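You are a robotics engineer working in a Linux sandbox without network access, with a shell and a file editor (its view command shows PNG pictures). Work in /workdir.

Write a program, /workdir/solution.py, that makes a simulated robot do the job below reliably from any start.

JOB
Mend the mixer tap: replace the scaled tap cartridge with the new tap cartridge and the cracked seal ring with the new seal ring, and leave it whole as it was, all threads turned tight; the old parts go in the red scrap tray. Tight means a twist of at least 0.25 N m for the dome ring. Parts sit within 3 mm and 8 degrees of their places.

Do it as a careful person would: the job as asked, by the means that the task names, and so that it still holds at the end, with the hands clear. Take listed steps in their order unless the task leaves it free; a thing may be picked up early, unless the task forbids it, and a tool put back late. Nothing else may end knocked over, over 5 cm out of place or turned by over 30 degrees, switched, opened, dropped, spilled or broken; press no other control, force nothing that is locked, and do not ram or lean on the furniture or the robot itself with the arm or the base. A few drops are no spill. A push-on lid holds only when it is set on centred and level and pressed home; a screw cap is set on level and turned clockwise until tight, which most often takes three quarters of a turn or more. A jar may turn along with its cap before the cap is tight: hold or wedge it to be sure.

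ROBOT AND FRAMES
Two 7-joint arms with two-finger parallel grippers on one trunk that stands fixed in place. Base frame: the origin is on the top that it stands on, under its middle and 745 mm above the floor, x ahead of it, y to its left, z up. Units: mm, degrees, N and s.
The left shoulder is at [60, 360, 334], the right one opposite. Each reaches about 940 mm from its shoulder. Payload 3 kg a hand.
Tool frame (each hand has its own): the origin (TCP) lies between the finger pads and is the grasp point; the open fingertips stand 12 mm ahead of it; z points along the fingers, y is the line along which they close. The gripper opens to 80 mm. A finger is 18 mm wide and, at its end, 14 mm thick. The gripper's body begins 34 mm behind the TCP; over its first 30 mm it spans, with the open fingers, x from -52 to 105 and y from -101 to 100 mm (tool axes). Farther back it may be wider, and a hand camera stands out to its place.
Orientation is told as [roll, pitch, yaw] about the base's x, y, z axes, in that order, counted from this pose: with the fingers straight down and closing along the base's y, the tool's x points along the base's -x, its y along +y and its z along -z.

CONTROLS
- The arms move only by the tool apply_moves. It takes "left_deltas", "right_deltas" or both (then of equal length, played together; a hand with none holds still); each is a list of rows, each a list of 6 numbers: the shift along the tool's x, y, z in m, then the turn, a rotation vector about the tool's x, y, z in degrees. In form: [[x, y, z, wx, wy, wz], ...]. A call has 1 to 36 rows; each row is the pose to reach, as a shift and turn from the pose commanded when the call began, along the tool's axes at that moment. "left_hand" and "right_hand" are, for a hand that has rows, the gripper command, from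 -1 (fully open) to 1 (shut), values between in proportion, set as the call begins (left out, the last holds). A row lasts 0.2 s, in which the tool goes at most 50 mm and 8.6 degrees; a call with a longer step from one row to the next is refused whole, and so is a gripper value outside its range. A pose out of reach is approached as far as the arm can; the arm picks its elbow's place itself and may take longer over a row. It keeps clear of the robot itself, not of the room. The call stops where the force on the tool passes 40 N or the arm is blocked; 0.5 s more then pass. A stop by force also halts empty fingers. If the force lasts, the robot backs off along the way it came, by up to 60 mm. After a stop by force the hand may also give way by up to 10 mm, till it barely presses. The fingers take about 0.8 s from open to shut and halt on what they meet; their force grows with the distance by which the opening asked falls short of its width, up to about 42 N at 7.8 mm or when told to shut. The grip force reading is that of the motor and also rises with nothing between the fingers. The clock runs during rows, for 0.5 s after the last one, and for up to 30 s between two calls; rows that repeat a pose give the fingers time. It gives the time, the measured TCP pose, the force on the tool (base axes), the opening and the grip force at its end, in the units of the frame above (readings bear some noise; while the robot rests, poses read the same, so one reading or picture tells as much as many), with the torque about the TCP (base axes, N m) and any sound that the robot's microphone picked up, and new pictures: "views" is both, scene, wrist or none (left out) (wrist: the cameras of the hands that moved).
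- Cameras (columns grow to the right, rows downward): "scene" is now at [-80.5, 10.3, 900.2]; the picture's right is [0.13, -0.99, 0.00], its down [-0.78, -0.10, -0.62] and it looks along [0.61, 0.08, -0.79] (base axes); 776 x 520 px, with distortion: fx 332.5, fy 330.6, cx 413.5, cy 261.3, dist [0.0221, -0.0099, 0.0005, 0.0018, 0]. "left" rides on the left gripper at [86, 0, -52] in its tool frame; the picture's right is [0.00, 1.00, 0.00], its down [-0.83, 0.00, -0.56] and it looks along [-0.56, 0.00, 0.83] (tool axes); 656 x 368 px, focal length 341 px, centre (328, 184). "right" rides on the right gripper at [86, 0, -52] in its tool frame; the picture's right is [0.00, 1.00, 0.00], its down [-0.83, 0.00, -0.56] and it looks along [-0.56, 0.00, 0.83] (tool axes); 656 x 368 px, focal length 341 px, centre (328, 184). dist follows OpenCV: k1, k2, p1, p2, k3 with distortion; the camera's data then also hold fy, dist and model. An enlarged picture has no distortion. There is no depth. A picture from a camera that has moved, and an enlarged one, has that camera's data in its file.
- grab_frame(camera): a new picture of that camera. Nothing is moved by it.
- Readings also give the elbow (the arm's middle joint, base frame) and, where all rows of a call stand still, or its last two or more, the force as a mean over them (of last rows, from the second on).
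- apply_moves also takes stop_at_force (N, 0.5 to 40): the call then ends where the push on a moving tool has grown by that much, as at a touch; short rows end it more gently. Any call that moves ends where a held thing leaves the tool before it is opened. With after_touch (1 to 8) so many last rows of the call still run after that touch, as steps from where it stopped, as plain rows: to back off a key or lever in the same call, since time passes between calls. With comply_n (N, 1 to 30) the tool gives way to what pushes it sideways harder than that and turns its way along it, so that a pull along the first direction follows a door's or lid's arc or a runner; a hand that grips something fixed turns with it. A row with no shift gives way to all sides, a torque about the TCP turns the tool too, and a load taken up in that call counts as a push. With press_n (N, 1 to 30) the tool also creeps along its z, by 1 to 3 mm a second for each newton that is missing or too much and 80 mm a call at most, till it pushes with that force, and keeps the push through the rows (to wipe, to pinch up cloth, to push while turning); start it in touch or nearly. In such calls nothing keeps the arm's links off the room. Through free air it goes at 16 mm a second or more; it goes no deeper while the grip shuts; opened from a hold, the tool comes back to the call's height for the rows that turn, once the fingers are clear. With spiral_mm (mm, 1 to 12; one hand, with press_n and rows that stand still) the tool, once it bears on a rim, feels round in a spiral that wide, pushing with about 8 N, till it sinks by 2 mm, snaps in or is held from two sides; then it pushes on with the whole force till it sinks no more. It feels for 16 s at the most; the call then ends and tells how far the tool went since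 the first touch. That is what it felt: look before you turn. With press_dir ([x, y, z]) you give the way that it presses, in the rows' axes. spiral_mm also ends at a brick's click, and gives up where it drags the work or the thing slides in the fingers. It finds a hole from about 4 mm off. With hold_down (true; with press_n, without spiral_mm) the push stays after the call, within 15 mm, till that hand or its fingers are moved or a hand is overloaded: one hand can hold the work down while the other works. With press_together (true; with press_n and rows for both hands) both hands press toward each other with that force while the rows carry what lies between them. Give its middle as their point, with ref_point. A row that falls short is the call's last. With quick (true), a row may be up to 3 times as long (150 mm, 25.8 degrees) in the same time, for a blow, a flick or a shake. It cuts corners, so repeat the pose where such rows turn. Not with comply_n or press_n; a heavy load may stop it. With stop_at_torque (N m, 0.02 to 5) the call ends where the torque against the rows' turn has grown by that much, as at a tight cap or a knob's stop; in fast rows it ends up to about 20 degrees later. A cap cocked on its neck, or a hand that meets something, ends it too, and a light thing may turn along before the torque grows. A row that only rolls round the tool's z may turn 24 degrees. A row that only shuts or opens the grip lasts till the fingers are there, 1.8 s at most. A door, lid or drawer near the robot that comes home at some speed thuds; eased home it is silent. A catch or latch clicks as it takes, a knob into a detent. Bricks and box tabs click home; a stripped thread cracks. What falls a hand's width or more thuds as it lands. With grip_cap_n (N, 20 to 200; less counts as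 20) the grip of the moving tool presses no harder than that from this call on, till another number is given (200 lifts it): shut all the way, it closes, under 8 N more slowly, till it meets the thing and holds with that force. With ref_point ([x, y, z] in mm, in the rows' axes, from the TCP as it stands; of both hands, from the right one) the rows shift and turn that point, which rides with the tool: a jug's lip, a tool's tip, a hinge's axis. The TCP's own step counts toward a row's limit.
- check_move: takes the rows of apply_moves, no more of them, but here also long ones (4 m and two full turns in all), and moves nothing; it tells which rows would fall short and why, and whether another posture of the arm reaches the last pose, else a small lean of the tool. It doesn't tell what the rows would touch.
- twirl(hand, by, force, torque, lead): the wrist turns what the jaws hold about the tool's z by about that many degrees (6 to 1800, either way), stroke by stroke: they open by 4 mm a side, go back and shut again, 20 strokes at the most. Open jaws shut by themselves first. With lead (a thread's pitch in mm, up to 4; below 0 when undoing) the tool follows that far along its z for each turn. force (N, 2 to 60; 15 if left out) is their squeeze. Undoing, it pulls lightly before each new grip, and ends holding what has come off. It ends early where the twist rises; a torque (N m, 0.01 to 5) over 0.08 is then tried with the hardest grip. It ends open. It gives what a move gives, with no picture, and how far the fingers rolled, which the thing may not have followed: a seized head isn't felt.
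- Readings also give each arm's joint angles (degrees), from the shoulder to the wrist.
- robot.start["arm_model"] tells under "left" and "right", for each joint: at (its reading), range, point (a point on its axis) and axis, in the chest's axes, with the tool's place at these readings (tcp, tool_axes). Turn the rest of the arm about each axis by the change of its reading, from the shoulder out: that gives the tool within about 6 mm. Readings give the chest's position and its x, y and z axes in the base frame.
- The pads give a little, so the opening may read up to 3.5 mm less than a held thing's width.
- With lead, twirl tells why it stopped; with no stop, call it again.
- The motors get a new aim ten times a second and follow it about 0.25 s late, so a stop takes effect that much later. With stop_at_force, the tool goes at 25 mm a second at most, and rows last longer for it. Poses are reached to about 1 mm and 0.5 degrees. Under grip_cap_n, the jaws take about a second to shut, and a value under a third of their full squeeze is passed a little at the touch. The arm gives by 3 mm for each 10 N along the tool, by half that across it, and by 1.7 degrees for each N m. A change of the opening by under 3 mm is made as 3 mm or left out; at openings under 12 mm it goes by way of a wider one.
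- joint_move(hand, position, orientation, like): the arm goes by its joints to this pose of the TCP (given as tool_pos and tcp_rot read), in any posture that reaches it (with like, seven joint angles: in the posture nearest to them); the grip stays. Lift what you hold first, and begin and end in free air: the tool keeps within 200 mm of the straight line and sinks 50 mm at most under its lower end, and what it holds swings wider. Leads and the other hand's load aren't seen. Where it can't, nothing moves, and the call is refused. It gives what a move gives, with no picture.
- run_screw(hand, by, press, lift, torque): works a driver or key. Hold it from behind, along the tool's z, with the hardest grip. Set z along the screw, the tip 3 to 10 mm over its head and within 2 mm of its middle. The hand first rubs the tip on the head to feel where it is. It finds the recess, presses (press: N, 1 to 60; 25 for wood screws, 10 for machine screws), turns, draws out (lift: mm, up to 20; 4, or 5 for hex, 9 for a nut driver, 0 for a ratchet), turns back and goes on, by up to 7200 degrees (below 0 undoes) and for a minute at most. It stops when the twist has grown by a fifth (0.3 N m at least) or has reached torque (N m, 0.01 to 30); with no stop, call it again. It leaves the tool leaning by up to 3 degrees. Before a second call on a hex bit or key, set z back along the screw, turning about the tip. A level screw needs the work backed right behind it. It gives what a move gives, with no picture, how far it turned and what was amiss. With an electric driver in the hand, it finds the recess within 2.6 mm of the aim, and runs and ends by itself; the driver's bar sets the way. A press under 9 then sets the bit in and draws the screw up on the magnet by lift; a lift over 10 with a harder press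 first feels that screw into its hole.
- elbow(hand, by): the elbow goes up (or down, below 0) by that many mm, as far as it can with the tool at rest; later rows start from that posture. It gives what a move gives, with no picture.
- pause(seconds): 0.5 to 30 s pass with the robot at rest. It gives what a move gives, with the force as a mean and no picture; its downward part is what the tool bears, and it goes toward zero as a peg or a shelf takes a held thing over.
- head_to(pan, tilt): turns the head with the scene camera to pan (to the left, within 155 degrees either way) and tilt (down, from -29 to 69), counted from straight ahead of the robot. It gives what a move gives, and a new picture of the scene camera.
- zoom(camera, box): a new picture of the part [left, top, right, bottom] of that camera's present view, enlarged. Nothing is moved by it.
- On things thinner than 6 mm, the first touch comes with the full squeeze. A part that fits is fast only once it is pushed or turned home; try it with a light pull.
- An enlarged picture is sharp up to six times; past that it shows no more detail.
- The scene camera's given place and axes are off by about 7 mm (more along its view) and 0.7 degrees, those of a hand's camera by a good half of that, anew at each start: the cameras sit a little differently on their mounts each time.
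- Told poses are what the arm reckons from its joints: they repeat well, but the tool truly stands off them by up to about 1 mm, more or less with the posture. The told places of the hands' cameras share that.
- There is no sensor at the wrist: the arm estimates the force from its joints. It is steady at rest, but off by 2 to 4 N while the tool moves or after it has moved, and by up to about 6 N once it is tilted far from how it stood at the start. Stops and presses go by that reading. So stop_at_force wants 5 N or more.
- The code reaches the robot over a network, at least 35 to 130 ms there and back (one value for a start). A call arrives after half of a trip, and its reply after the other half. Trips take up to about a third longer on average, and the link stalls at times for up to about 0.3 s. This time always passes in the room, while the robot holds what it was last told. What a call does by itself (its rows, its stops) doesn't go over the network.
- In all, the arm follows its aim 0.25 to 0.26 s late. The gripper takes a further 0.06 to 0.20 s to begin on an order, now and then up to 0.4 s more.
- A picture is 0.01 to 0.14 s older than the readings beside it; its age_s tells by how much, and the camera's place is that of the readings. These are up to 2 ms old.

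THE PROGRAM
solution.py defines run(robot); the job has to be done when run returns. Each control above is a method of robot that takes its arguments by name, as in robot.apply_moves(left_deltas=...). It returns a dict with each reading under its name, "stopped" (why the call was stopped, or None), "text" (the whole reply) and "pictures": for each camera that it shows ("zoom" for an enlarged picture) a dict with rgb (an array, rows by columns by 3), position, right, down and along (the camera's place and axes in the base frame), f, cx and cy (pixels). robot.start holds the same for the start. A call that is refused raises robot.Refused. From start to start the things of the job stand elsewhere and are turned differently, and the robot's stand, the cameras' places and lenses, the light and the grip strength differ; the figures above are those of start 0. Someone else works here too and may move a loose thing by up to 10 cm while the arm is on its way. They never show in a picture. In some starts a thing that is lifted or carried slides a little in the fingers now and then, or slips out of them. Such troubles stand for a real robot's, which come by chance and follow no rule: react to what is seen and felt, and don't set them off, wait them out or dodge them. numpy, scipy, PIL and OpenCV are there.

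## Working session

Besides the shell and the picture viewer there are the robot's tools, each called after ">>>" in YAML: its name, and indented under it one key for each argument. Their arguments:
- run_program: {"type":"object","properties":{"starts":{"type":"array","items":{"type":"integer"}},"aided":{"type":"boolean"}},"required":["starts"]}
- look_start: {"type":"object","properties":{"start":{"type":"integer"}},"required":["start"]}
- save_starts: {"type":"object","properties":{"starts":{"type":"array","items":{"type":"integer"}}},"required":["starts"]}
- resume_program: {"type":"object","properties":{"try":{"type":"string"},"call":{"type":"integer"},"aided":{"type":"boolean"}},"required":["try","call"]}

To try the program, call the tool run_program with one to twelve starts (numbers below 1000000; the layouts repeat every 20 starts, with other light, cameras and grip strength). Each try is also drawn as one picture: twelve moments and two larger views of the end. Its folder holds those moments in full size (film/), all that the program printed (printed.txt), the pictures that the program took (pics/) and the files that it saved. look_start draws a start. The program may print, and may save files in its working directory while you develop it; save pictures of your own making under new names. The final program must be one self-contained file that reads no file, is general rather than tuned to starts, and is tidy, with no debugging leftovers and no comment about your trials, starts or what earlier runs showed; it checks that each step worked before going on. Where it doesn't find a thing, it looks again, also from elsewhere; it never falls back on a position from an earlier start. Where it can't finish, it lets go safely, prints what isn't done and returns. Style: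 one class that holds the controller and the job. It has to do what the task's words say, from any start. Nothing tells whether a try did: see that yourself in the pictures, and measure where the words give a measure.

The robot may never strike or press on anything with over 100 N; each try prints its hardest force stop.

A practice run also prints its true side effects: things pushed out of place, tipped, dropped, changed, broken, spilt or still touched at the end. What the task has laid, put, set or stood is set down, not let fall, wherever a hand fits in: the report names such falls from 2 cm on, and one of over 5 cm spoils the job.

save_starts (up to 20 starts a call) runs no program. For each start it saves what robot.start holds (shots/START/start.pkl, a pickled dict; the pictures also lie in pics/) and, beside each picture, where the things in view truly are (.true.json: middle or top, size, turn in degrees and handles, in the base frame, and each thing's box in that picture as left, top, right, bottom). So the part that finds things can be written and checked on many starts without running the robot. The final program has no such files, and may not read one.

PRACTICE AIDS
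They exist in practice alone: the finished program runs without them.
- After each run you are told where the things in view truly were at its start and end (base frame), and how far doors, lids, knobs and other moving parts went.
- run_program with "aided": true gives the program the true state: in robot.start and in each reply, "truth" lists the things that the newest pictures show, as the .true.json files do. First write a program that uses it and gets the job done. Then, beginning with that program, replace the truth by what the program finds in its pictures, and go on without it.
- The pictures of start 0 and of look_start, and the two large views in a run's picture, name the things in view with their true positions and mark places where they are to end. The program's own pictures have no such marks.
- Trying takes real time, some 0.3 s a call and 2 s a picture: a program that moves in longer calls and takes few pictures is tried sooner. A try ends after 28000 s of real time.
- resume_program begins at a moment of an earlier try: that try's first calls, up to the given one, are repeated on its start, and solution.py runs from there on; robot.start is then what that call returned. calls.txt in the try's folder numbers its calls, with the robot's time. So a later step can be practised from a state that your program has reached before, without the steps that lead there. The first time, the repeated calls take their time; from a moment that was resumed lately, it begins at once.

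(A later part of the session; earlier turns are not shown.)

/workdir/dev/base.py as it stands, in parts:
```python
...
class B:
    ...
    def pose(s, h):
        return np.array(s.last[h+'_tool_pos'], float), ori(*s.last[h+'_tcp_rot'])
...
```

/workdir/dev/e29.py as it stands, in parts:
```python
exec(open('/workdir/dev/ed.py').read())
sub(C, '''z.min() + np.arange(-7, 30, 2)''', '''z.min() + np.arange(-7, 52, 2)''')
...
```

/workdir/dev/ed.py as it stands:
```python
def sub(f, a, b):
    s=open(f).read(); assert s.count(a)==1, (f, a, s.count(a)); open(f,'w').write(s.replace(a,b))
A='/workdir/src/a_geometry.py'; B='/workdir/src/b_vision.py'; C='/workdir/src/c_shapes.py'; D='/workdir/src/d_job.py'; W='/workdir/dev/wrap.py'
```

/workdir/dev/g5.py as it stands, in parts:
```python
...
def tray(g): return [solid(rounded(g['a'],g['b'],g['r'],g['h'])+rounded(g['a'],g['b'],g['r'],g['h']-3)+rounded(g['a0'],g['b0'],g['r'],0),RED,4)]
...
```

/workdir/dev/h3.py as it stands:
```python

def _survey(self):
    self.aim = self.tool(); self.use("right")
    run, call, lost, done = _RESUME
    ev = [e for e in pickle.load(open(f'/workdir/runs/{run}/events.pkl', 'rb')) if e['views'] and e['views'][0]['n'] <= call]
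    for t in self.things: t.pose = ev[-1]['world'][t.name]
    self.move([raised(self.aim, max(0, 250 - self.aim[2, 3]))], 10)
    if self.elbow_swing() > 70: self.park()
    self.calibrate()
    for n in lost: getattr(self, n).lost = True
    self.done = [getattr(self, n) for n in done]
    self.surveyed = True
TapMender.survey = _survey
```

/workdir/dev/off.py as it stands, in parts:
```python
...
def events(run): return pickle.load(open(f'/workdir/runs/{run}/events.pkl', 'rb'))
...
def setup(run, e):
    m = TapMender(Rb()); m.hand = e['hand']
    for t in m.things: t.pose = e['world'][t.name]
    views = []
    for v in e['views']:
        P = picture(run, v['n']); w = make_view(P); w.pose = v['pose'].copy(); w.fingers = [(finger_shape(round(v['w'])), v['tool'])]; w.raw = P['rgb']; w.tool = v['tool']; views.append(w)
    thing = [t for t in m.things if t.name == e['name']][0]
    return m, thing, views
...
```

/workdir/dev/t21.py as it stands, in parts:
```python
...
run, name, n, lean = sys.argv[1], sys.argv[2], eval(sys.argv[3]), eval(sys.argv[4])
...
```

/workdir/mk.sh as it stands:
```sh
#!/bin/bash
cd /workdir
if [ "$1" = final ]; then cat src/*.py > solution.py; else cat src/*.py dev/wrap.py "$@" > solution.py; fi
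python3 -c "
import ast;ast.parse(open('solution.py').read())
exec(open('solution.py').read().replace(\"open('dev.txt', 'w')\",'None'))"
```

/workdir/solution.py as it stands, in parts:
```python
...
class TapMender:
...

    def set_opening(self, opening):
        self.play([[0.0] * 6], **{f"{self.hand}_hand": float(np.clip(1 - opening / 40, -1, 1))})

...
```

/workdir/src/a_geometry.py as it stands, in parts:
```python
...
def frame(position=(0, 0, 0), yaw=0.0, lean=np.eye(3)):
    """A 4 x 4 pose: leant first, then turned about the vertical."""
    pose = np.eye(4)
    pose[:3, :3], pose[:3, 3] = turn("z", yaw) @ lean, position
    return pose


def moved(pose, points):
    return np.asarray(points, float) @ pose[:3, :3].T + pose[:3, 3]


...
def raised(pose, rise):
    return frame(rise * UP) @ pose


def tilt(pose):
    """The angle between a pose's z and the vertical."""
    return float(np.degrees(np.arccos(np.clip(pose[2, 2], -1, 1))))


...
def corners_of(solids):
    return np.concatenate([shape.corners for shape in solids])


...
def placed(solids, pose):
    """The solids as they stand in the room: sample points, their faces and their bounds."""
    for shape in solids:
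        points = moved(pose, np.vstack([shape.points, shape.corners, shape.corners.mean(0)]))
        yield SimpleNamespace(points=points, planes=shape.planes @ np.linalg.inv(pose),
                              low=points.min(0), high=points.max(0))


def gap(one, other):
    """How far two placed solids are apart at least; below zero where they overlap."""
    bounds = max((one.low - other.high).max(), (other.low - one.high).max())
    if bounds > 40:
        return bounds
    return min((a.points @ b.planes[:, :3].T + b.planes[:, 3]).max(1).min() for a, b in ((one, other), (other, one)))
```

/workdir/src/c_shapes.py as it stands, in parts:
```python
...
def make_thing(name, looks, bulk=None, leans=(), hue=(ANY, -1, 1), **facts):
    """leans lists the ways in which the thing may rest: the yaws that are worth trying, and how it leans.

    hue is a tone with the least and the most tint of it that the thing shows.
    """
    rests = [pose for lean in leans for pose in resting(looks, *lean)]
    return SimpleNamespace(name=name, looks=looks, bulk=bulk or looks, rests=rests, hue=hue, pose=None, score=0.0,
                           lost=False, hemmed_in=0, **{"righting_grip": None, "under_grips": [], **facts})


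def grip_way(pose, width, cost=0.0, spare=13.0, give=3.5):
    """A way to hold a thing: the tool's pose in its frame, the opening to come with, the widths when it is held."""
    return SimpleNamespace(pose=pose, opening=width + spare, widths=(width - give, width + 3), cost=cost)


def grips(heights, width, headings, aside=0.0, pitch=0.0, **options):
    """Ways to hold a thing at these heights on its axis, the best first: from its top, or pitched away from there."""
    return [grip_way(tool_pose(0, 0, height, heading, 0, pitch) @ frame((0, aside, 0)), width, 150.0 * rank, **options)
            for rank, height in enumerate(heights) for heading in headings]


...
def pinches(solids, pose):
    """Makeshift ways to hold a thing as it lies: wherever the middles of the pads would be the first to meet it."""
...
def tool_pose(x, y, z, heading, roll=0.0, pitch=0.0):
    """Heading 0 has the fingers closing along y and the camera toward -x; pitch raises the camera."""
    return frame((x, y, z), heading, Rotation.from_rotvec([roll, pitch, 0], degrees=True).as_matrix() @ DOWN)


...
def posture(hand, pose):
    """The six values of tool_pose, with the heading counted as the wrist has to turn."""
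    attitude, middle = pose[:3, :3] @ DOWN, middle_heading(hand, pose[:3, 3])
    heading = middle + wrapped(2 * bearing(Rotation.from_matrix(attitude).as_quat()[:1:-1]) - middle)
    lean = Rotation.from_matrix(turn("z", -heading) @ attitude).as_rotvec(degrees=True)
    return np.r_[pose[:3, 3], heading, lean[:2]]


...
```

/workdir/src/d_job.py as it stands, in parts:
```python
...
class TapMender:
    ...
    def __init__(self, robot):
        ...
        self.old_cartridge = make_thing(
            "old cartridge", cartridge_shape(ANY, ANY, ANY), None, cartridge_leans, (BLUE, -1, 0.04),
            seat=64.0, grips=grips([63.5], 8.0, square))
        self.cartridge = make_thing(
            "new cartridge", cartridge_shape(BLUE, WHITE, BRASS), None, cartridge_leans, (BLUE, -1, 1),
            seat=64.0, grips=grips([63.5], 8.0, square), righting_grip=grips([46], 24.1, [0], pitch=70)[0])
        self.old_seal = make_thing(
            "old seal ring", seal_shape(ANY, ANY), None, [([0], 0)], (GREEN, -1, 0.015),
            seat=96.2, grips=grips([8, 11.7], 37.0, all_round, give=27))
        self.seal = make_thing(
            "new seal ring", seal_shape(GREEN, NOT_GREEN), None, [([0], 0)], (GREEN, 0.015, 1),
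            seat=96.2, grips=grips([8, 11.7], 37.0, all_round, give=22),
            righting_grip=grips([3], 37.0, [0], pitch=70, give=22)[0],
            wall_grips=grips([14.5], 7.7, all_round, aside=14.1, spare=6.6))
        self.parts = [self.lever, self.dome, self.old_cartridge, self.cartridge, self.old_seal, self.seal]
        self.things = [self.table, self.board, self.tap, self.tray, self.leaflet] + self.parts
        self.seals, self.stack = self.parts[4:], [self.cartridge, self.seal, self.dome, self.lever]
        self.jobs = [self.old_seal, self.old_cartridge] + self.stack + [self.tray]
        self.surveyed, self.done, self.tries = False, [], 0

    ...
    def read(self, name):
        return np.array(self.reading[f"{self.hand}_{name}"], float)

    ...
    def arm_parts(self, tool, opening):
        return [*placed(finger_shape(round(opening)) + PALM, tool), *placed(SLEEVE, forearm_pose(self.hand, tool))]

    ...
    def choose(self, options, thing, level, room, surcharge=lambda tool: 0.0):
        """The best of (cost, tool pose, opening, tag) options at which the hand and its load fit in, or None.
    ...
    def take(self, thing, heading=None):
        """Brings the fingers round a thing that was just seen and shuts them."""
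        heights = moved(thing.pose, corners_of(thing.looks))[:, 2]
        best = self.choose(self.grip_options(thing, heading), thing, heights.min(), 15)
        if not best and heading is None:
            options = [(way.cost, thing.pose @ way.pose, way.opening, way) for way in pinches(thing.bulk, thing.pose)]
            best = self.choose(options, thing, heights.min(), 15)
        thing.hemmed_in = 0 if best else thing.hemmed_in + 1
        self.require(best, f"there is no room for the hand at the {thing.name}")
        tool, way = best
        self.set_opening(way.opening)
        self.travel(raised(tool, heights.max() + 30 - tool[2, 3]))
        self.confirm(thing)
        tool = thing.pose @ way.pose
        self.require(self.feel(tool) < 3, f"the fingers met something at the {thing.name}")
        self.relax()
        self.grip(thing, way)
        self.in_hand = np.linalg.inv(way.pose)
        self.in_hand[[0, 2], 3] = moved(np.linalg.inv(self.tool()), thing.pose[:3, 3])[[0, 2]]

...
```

```bash
cd /workdir/dev; cat > t22.py <<'EOF'
exec(open('/workdir/dev/off.py').read())
import sys
def nips(headings):
    return [grip_way(frame(yaw=heading) @ tool_pose(0, 14.1, 2.5, 0, roll, pitch) @ frame((7 * np.sign(pitch), 0, -12)), 7.7,
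                     20.0 * abs(roll) + 12.0 * abs(pitch), spare=6.6)
            for heading, roll, pitch in product(headings, (0, -15, 15), (0, -20, 20, -40, 40))]
for run,name,k in eval(sys.argv[1]):
    e=[e for e in events(run) if e['kind']=='spot' and e['name']==name and e['pose'] is not None and e['views'] and e['views'][0]['n']<=k][-1]
    m,th,vs=setup(run,e); th.pose=e['pose']; m.aim=vs[-1].tool; m.reaches=lambda t: True
    ways=nips(range(0,360,15))
    print(run, 'ring rel tap', np.round((np.linalg.inv(m.tap.pose)@th.pose)[:3,3]), round(tilt(th.pose)))
    for hand in ('right','left'):
        m.hand=hand; t0=time.time()
        best=m.choose([(w.cost,th.pose@w.pose,w.opening,w) for w in ways if tilt(th.pose@w.pose)>130],th,moved(th.pose,corners_of(th.looks))[:,2].min(),15)
        print(' ',hand,round(time.time()-t0,1),'s',best and (np.round(posture(hand,best[0])),round(best[1].cost),round(best[1].opening),'in thing',np.round(best[1].pose[:3,3]), round(tilt(best[1].pose))))
        if best:
            tool,way=best
            print('  ',{t.name:round(float(min(gap(p,s) for r in (0,25,60) for p in m.arm_parts(raised(tool,r),way.opening) for s in placed(t.bulk,t.pose))),1) for t in m.things if t.pose is not None})
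EOF
python3 t22.py "[('070_start9','new seal ring',243),('070_start11','new seal ring',346),('070_start17','new seal ring',258)]"; grep -v '^    ' ../runs/070_start19/dev.txt | grep -A14 'DROP old seal' | cut -c1-200 | head -20;  grep -v '^    ' ../runs/070_start17/dev.txt | grep -A34 'DROP new seal' | cut -c1-200 | tail -20
```

```text
070_start9 ring rel tap [198.  45.  20.] 25
  right 2.4 s (array([485., 227.,  34.,  67.,   0.,  -5.]), 240, 14, 'in thing', array([-14.,   1.,  16.]), 160)
   {'table': 22.8, 'board': 3.7, 'tap': 29.0, 'scrap tray': 22.1, 'leaflet': 20.1, 'lever': 102.4, 'dome ring': 104.6, 'old cartridge': 40.8, 'new cartridge': 40.5, 'old seal ring': 42.2, 'new seal ring': -2.3}
  left 1.5 s (array([485., 227.,  34.,  67.,   0.,  -5.]), 240, 14, 'in thing', array([-14.,   1.,  16.]), 160)
   {'table': 22.8, 'board': 3.7, 'tap': 29.0, 'scrap tray': 22.1, 'leaflet': 20.1, 'lever': 189.0, 'dome ring': 186.2, 'old cartridge': 40.8, 'new cartridge': 43.2, 'old seal ring': 42.2, 'new seal ring': -2.3}
070_start11 ring rel tap [197.  47.  19.] 23
  right 2.3 s (array([521., 192.,  33.,  67.,   0.,  -3.]), 240, 14, 'in thing', array([-14.,   1.,  16.]), 160)
   {'table': 22.6, 'board': 3.2, 'tap': 32.7, 'scrap tray': 25.2, 'leaflet': 22.3, 'lever': 101.1, 'dome ring': 99.5, 'old cartridge': 42.4, 'new cartridge': 44.6, 'old seal ring': 43.5, 'new seal ring': -2.3}
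  left 1.3 s (array([521., 192.,  33.,  67.,   0.,  -3.]), 240, 14, 'in thing', array([-14.,   1.,  16.]), 160)
   {'table': 22.6, 'board': 3.2, 'tap': 32.7, 'scrap tray': 25.2, 'leaflet': 22.3, 'lever': 147.1, 'dome ring': 99.5, 'old cartridge': 42.4, 'new cartridge': 44.6, 'old seal ring': 43.5, 'new seal ring': -2.3}
070_start17 ring rel tap [ 28. -43.  29.] 0
  right 4.4 s None
  left 4.7 s None
# DROP old seal ring at [603.2, 87.8, 101.7]
  !! put_down: the old seal ring slipped out of the fingers
  !! scrap: the old seal ring slipped out of the fingers
# free_hand (call 242 t502.2)
# recover old cartridge (call 246 t511.7)
  spot [0.1s] old cartridge: p [578.1, 61.4, 15.7] yaw 44.9 tilt 0.0 | err [1.2, -1.7, -0.3] true yaw 44.0 tilt 0 like [0.59, 0.63] tint -0.15
# recover old seal ring (call 251 t520.4)
  spot [1.4s] old seal ring: p [605.8, 89.6, 16.3] yaw -0.0 tilt 0.0 | err [1.8, -1.4, 0.3] true yaw 98.0 tilt 0 like [0.71, 0.73] tint -0.09
  spot [0.1s] old seal ring: p [605.7, 89.5, 16.1] yaw -0.0 tilt 0.0 | err [1.7, -1.5, 0.1] true yaw 98.0 tilt 0 like [0.57, 0.68] tint -0.10
# scrap old seal ring (call 259 t530.9)
  spot [0.1s] scrap tray: p [604.7, 88.5, 12.0] yaw 45.1 tilt 0.0 | err [1.7, -1.5, -0.5] true yaw 45.0 tilt 0 like [0.82, 0.87]
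  spot [0.1s] old seal ring: p [605.6, 89.7, 16.1] yaw -0.1 tilt 0.0 | err [1.6, -1.3, 0.1] true yaw 98.0 tilt 0 like [0.67, 0.73] tint -0.09
# pick_up old seal ring (call 267 t539.9)
  choose [0.2s] None
  choose [11.0s] None
  choose [0.1s] None
  choose [13.4s] None
  !! pick_up: there is no room for the hand at the new seal ring
  !! fit_seal: there is no room for the hand at the new seal ring
  !! refit: there is no room for the hand at the new seal ring
# free_hand (call 258 t422.6)
# refit new seal ring (call 259 t437.8)
# fit_seal (call 259 t437.8)
  refit_tap [0.1s] p [429.7, 20.5, 0.0] yaw 45.7 tilt 0.0 | err [-0.1, -0.1, -0.0] true yaw 45.0 tilt 0 like 0.55
  spot [0.1s] new cartridge: p [429.7, 20.6, 64.4] yaw 44.4 tilt 0.0 | err [-0.2, -0.5, 0.4] true yaw 44.0 tilt 0 like [0.74, 0.73] tint -0.03
  calibrate [1.4s] p [429.7, 20.5, 0.0] yaw 45.7 tilt 0.0 | err [-0.1, -0.1, -0.0] true yaw 45.0 tilt 0 like 0.32 mount [3.1, 2.8, 2.9]
  spot [0.1s] new seal ring: p [481.2, 12.0, 28.1] yaw -1.0 tilt 0.0 | err [1.2, 0.0, 0.1] true yaw -104.0 tilt 180 like [0.58, 0.78] tint 0.11
# pick_up new seal ring (call 284 t479.3)
  choose [0.1s] None
  choose [13.9s] ([484.2, 12.0, 39.6, 40.0, 12.0, 36.0], (492, 48))
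  !! pick_up: the arm was stopped on its way
  !! fit_seal: the arm was stopped on its way
  !! refit: the arm was stopped on its way
# free_hand (call 287 t501.2)
# refit new seal ring (call 288 t503.6)
```

```bash
cd /workdir; grep -E '^    28[4-8] ' runs/070_start17/dev.txt | cut -c1-420; grep -v '^    ' runs/070_start17/dev.txt | tail -32 | cut -c1-170 | grep -v 'refit\|spot'; cat runs/070_start17/printed.txt
```

```text
    284 picture
    285 check every row is in reach
    286 t495.4 l n1 d[0.0, 0.0, 0.0, 0.0, 0.0, 0.0] {'left_hand': -0.18782156081412582} -> [479.8, 11.1, 160.0] [0.3, -0.1, -114.7] F [-0.7, 0.0, -1.5] T -0.15 w 48.1 g 0.1 J [9, 16, 31, 128, -14, 38, -66] E 617   
    287 t501.2 l n25 d[2.9, 3.4, 96.2, 44.4, 27.0, -147.3]  -> [485.0, 11.6, 87.7] [13.9, 36.0, 44.7] F [0.8, -0.8, 5.1] T -0.09 w 47.8 g 0.0 J [19, 35, 13, 108, 25, 64, 55] E 546  STOP stopped in row 25 (left hand): the force on the tool passed its limit at 40 N (the readings are from after the 
    288 t503.6 l n9 d[48.4, 16.0, -64.6, -0.0, -0.0, 0.0]  -> [484.9, 11.4, 169.6] [14.1, 35.8, 44.8] F [-1.0, -0.4, 1.8] T -0.04 w 48.1 g 0.1 J [18, 26, 13, 108, 25, 72, 58] E 582   
  choose [0.1s] None
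  choose [12.9s] None
  !! pick_up: there is no room for the hand at the new seal ring
  !! fit_seal: there is no room for the hand at the new seal ring
# free_hand (call 297 t519.6)
# fit_seal (call 298 t534.4)
# pick_up new seal ring (call 308 t552.1)
  choose [0.1s] None
  choose [15.0s] None
  !! pick_up: there is no room for the hand at the new seal ring
  !! fit_seal: there is no room for the hand at the new seal ring
# free_hand (call 308 t552.1)
# make_room new seal ring (call 309 t569.2)
# fit_seal (call 309 t569.2)
# pick_up new seal ring (call 318 t585.3)
  choose [0.1s] None
  choose [13.9s] ([486.2, 16.2, 43.2, 40.0, -0.0, 36.0], (608, 45))
  confirm [0.0s] new seal ring p [479.5, 10.9, 29.3] yaw -1.1 tilt 0.0 | err [-0.5, -1.1, 1.3] true yaw -104.0 tilt 180 like 0.36
  !! pick_up: the fingers missed the new seal ring
  !! fit_seal: the fingers missed the new seal ring
# free_hand (call 324 t607.2)
Trouble in scrapping the old cartridge: the old cartridge slipped out of the fingers
Trouble in fitting the new cartridge: the new cartridge isn't seated
Trouble in fitting the new seal ring: the new seal ring slipped out of the fingers
Trouble in fitting the new seal ring: there is no room for the hand at the new seal ring
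Trouble in fitting the new seal ring: the arm was stopped on its way
Trouble in fitting the new seal ring: there is no room for the hand at the new seal ring
Trouble in fitting the new seal ring: there is no room for the hand at the new seal ring
Trouble in fitting the new seal ring: the fingers missed the new seal ring
Not done: fitting the new seal ring, fitting the dome ring, fitting the lever, checking the scrap tray
```

```bash
cd /workdir; cat > dev/_e.py <<'EOF'
exec(open('/workdir/dev/ed.py').read())
sub(C, '''def grips(heights, width, headings, aside=0.0, pitch=0.0, **options):
    """Ways to hold a thing at these heights on its axis, the best first: from its top, or pitched away from there."""
    return [grip_way(tool_pose(0, 0, height, heading, 0, pitch) @ frame((0, aside, 0)), width, 150.0 * rank, **options)
            for rank, height in enumerate(heights) for heading in headings]
''', '''def grips(heights, width, headings, pitch=0.0, **options):
    """Ways to hold a thing at these heights on its axis, the best first: from its top, or pitched away from there."""
    return [grip_way(tool_pose(0, 0, height, heading, 0, pitch), width, 150.0 * rank, **options)
            for rank, height in enumerate(heights) for heading in headings]


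def wall_grips(headings):
    """Ways to hold a seal ring by its wall with the fingertips, or with their corners where the tool has to lean."""
    return [grip_way(frame(yaw=heading) @ tool_pose(0, 14.1, 2.5, 0, roll, pitch) @ frame((7 * np.sign(pitch), 0, -12)),
                     7.7, 30.0 * abs(roll) + 20.0 * abs(pitch), spare=6.6)
            for heading, roll, pitch in product(headings, (0, -15, 15), (0, -20, 20, -40, 40))]
''')
sub(C, '''    return SimpleNamespace(name=name, looks=looks, bulk=bulk or looks, rests=rests, hue=hue, pose=None, score=0.0,
                           lost=False, hemmed_in=0, **{"righting_grip": None, "under_grips": [], **facts})''',
'''    facts = {"righting_grip": None, "under_grips": [], "wall_grips": [], **facts}
    return SimpleNamespace(name=name, looks=looks, bulk=bulk or looks, rests=rests, hue=hue, pose=None, score=0.0,
                           lost=False, hemmed_in=0, **facts)''')
sub(D, '''all_round, give=27))''', '''all_round, give=27), wall_grips=wall_grips(all_round))''')
sub(D, '''            seat=96.2, grips=grips([8, 11.7], 37.0, all_round, give=22),
            righting_grip=grips([3], 37.0, [0], pitch=70, give=22)[0],
            wall_grips=grips([14.5], 7.7, all_round, aside=14.1, spare=6.6))''',
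'''            seat=96.2, grips=grips([8, 11.7], 37.0, all_round, give=22), wall_grips=wall_grips(all_round),
            righting_grip=grips([3], 37.0, [0], pitch=70, give=22)[0])''')
sub(D, '''        if not best and heading is None:
            options = [(way.cost, thing.pose @ way.pose, way.opening, way) for way in pinches(thing.bulk, thing.pose)]
            best = self.choose(options, thing, heights.min(), 15)
''', '''        for ways in (thing.wall_grips, pinches(thing.bulk, thing.pose)):
            if not best and heading is None:
                options = [(way.cost, thing.pose @ way.pose, way.opening, way) for way in ways]
                best = self.choose(options, thing, heights.min(), 15)
''')
EOF
python3 dev/_e.py; awk 'length>120' src/*.py; cd dev; sed -i 's/20.0 \* abs(roll) + 12.0/30.0 * abs(roll) + 20.0/' t22.py; python3 t22.py "[('070_start19','old seal ring',267)]"
```

```text
070_start19 ring rel tap [171. -75.  16.] 0
  right 3.4 s (array([600., 103.,  32.,  15.,  -0.,  20.]), 400, 14, 'in thing', array([-6., 13., 16.]), 160)
   {'table': 19.5, 'board': 7.5, 'tap': 40.9, 'scrap tray': 3.4, 'leaflet': 80.7, 'lever': 125.7, 'dome ring': 132.3, 'old cartridge': 3.7, 'new cartridge': 40.4, 'old seal ring': -2.3, 'new seal ring': 36.9}
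  left 2.9 s (array([600., 103.,  32.,  15.,   0.,  20.]), 400, 14, 'in thing', array([-6., 13., 16.]), 160)
   {'table': 19.5, 'board': 7.5, 'tap': 40.9, 'scrap tray': 3.4, 'leaflet': 80.7, 'lever': 135.8, 'dome ring': 123.8, 'old cartridge': 3.7, 'new cartridge': 40.4, 'old seal ring': -2.3, 'new seal ring': 36.9}
```

```bash
cd /workdir; cat > dev/opt.py <<'EOF'

_OPTS = {395.9: ('070_start9',235,[],['old_seal','old_cartridge','cartridge']),
         494.0: ('070_start13',306,['dome'],['old_seal','old_cartridge','cartridge','seal']),
         530.9: ('070_start19',259,[],['old_cartridge'])}
_run0 = run
def run(robot):
    global _RESUME
    _RESUME = _OPTS[min(_OPTS, key=lambda t: abs(t - robot.start['clock']))]
    _run0(robot)
EOF
./mk.sh dev/h3.py dev/opt.py; grep -E '^ *(23[3-6])[ :.]' runs/070_start9/calls.txt | cut -c1-150; grep -E '^ *(30[4-7])[ :.]' runs/070_start13/calls.txt | cut -c1-150; grep -E '^ *(25[7-9]|260)[ :.]' runs/070_start19/calls.txt | cut -c1-150; head -3 runs/070_start19/calls.txt | cut -c1-200
```

```text
233 392.9 s grab_frame
234 395.9 s apply_moves
235 396.0 s grab_frame
236 398.3 s apply_moves
304 487.7 s apply_moves
305 489.5 s apply_moves
306 494.0 s joint_move
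307 498.2 s apply_moves
257 527.4 s grab_frame
258 530.9 s apply_moves
259 530.9 s grab_frame
260 532.0 s apply_moves
1 2.6 s apply_moves
2 2.7 s zoom
3 7.3 s apply_moves
```

>>> resume_program:
  try: "070_start9"
  call: 234
  aided: true

```text
start 9: the program ran to its end; ended at 775 s after 222 calls; force stops 0; side effects: none; picture: runs/071_start9/film.png
truly, at the start (base frame, mm): tap cartridge middle [428.0, 219.0, 46.0], turned 117.0 degrees; seal ring middle [506.0, 237.0, 23.0], turned 45.0 degrees; dome ring middle [396.0, 57.0, 98.0], turned 45.0 degrees; tap lever middle [419.0, 34.0, 131.0], turned 45.0 degrees; red scrap tray top [568.0, 125.0, 16.0], turned 45.0 degrees; scrap tray middle [568.0, 125.0, 25.0], turned 45.0 degrees; blue pyjama top middle [315.0, 618.0, 39.0], its own corners (two of the hem, then the upper outer ends) [[503.0, 601.0, 2.0], [298.0, 804.0, 2.0], [281.0, 682.0, 47.0], [375.0, 582.0, 47.0]], the middle of its top edge [385.0, 689.0, 47.0], 43% lying open; tap body middle [415.0, 38.0, 54.0], turned 45.0 degrees; mixer tap board middle [407.0, 46.0, 11.0], turned 45.0 degrees
truly, at the end (base frame, mm): dome ring middle [396.0, 56.0, 98.0], turned -87.0 degrees; tap lever middle [418.0, 32.0, 131.0], turned 43.0 degrees; scaled tap cartridge middle [544.0, 95.0, 50.0], turned 44.0 degrees; cracked seal ring middle [598.0, 151.0, 19.0], turned 133.0 degrees; red scrap tray top [571.0, 124.0, 16.0], turned 43.0 degrees; blue pyjama top middle [315.0, 618.0, 39.0], its own corners (two of the hem, then the upper outer ends) [[503.0, 601.0, 2.0], [298.0, 804.0, 2.0], [281.0, 682.0, 47.0], [375.0, 582.0, 47.0]], the middle of its top edge [385.0, 689.0, 47.0], 43% lying open
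The tap is mended.
```

>>> resume_program:
  try: "070_start13"
  call: 306
  aided: true

```text
start 13: the program ran to its end; ended at 992 s after 241 calls; force stops 0; side effects: none; picture: runs/072_start13/film.png
truly, at the start (base frame, mm): tap cartridge middle [422.0, 104.0, 46.0], turned -122.0 degrees; seal ring middle [506.0, 166.0, 23.0], turned 45.0 degrees; dome ring middle [396.0, -14.0, 98.0], turned 45.0 degrees; tap lever middle [419.0, -37.0, 131.0], turned 45.0 degrees; red scrap tray top [557.0, 55.0, 16.0], turned -154.0 degrees; scrap tray middle [557.0, 55.0, 25.0], turned -154.0 degrees; tap body middle [415.0, -33.0, 54.0], turned 45.0 degrees; mixer tap leaflet middle [217.0, 170.0, 133.0], turned 45.0 degrees; mixer tap board middle [407.0, -25.0, 11.0], turned 45.0 degrees; blue pyjama top middle [315.0, 547.0, 39.0], its own corners (two of the hem, then the upper outer ends) [[503.0, 531.0, 2.0], [298.0, 734.0, 2.0], [281.0, 611.0, 47.0], [375.0, 511.0, 47.0]], the middle of its top edge [385.0, 619.0, 47.0], 43% lying open
truly, at the end (base frame, mm): dome ring middle [395.0, -14.0, 98.0], turned 146.0 degrees; tap lever middle [419.0, -37.0, 131.0], turned 45.0 degrees; scaled tap cartridge middle [523.0, 37.0, 50.0], turned 42.0 degrees; cracked seal ring middle [592.0, 72.0, 19.0], turned 103.0 degrees; red scrap tray top [557.0, 55.0, 16.0], turned -154.0 degrees; blue pyjama top middle [315.0, 547.0, 39.0], its own corners (two of the hem, then the upper outer ends) [[503.0, 531.0, 2.0], [298.0, 734.0, 2.0], [281.0, 611.0, 47.0], [375.0, 511.0, 47.0]], the middle of its top edge [385.0, 619.0, 47.0], 43% lying open
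The tap is mended.
```

>>> resume_program:
  try: "070_start19"
  call: 258
  aided: true

```text
start 19: the program ran to its end; ended at 974 s after 279 calls; force stops 0; side effects: none; picture: runs/073_start19/film.png
truly, at the start (base frame, mm): tap cartridge middle [502.0, 156.0, 46.0], turned 30.0 degrees; seal ring middle [541.0, 202.0, 23.0], turned 45.0 degrees; dome ring middle [431.0, 21.0, 98.0], turned 45.0 degrees; tap lever middle [454.0, -2.0, 131.0], turned 45.0 degrees; red scrap tray top [603.0, 90.0, 16.0], turned 45.0 degrees; scrap tray middle [603.0, 90.0, 25.0], turned 45.0 degrees; tap body middle [450.0, 2.0, 54.0], turned 45.0 degrees; mixer tap board middle [442.0, 11.0, 11.0], turned 45.0 degrees
truly, at the end (base frame, mm): dome ring middle [431.0, 21.0, 98.0], turned -176.0 degrees; tap lever middle [454.0, -2.0, 131.0], turned 45.0 degrees; scaled tap cartridge middle [578.0, 62.0, 50.0], turned 44.0 degrees; cracked seal ring middle [631.0, 117.0, 19.0], turned 105.0 degrees; red scrap tray top [603.0, 90.0, 16.0], turned 45.0 degrees; blue pyjama top middle [350.0, 582.0, 39.0], its own corners (two of the hem, then the upper outer ends) [[538.0, 566.0, 2.0], [334.0, 769.0, 2.0], [316.0, 647.0, 47.0], [410.0, 546.0, 47.0]], the middle of its top edge [420.0, 654.0, 47.0], 43% lying open
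Trouble in scrapping the old seal ring: the old seal ring has moved
Trouble in fitting the dome ring: the dome ring slipped out of the fingers
The tap is mended.
```

```bash
cd /workdir; cat > dev/_e.py <<'EOF'
exec(open('/workdir/dev/ed.py').read())
s=open(A).read()
if not s.startswith('"""'):
    open(A,'w').write('''"""Mends a mixer tap: its cartridge and seal ring are replaced and the old ones go in the scrap tray.

Things are found by fitting their shapes to the edges in the cameras' pictures. The next step always follows
from where the parts were last seen, so a part that slips or is moved is looked for and taken up again.
Units are mm, degrees and N; poses are 4 x 4 matrices in the base frame.
"""
''' + s)
EOF
python3 dev/_e.py; ./mk.sh final; python3 - <<'EOF'
import ast,re,collections
src=open('/workdir/solution.py').read(); t=ast.parse(src)
names=collections.Counter(n.id for n in ast.walk(t) if isinstance(n,ast.Name) and isinstance(n.ctx,ast.Load))
attrs=collections.Counter(n.attr for n in ast.walk(t) if isinstance(n,ast.Attribute) and isinstance(n.ctx,ast.Load))
for n in ast.walk(t):
    if isinstance(n,ast.FunctionDef):
        if names[n.name]+attrs[n.name]==0: print('unused def',n.name)
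        used={m.id for m in ast.walk(n) if isinstance(m,ast.Name) and isinstance(m.ctx,ast.Load)}
        for a in n.args.args:
            if a.arg not in used and a.arg!='self': print('unused arg',n.name,a.arg)
        for m in ast.walk(n):
            if isinstance(m,ast.Name) and isinstance(m.ctx,ast.Store) and m.id not in used and m.id!='_': print('unused local',n.name,m.id)
for n in t.body:
    if isinstance(n,ast.Assign):
        for m in ast.walk(n.targets[0]):
            if isinstance(m,ast.Name) and names[m.id]==0: print('unused const',m.id)
    if isinstance(n,(ast.Import,ast.ImportFrom)):
        for a in n.names:
            if names[a.asname or a.name]==0: print('unused import',a.name)
print(len(src.splitlines()),'lines', 'open(' in src.replace('set_opening(',''))
EOF
awk 'length>120' solution.py
```

```text
unused def __init__
1489 lines False
```

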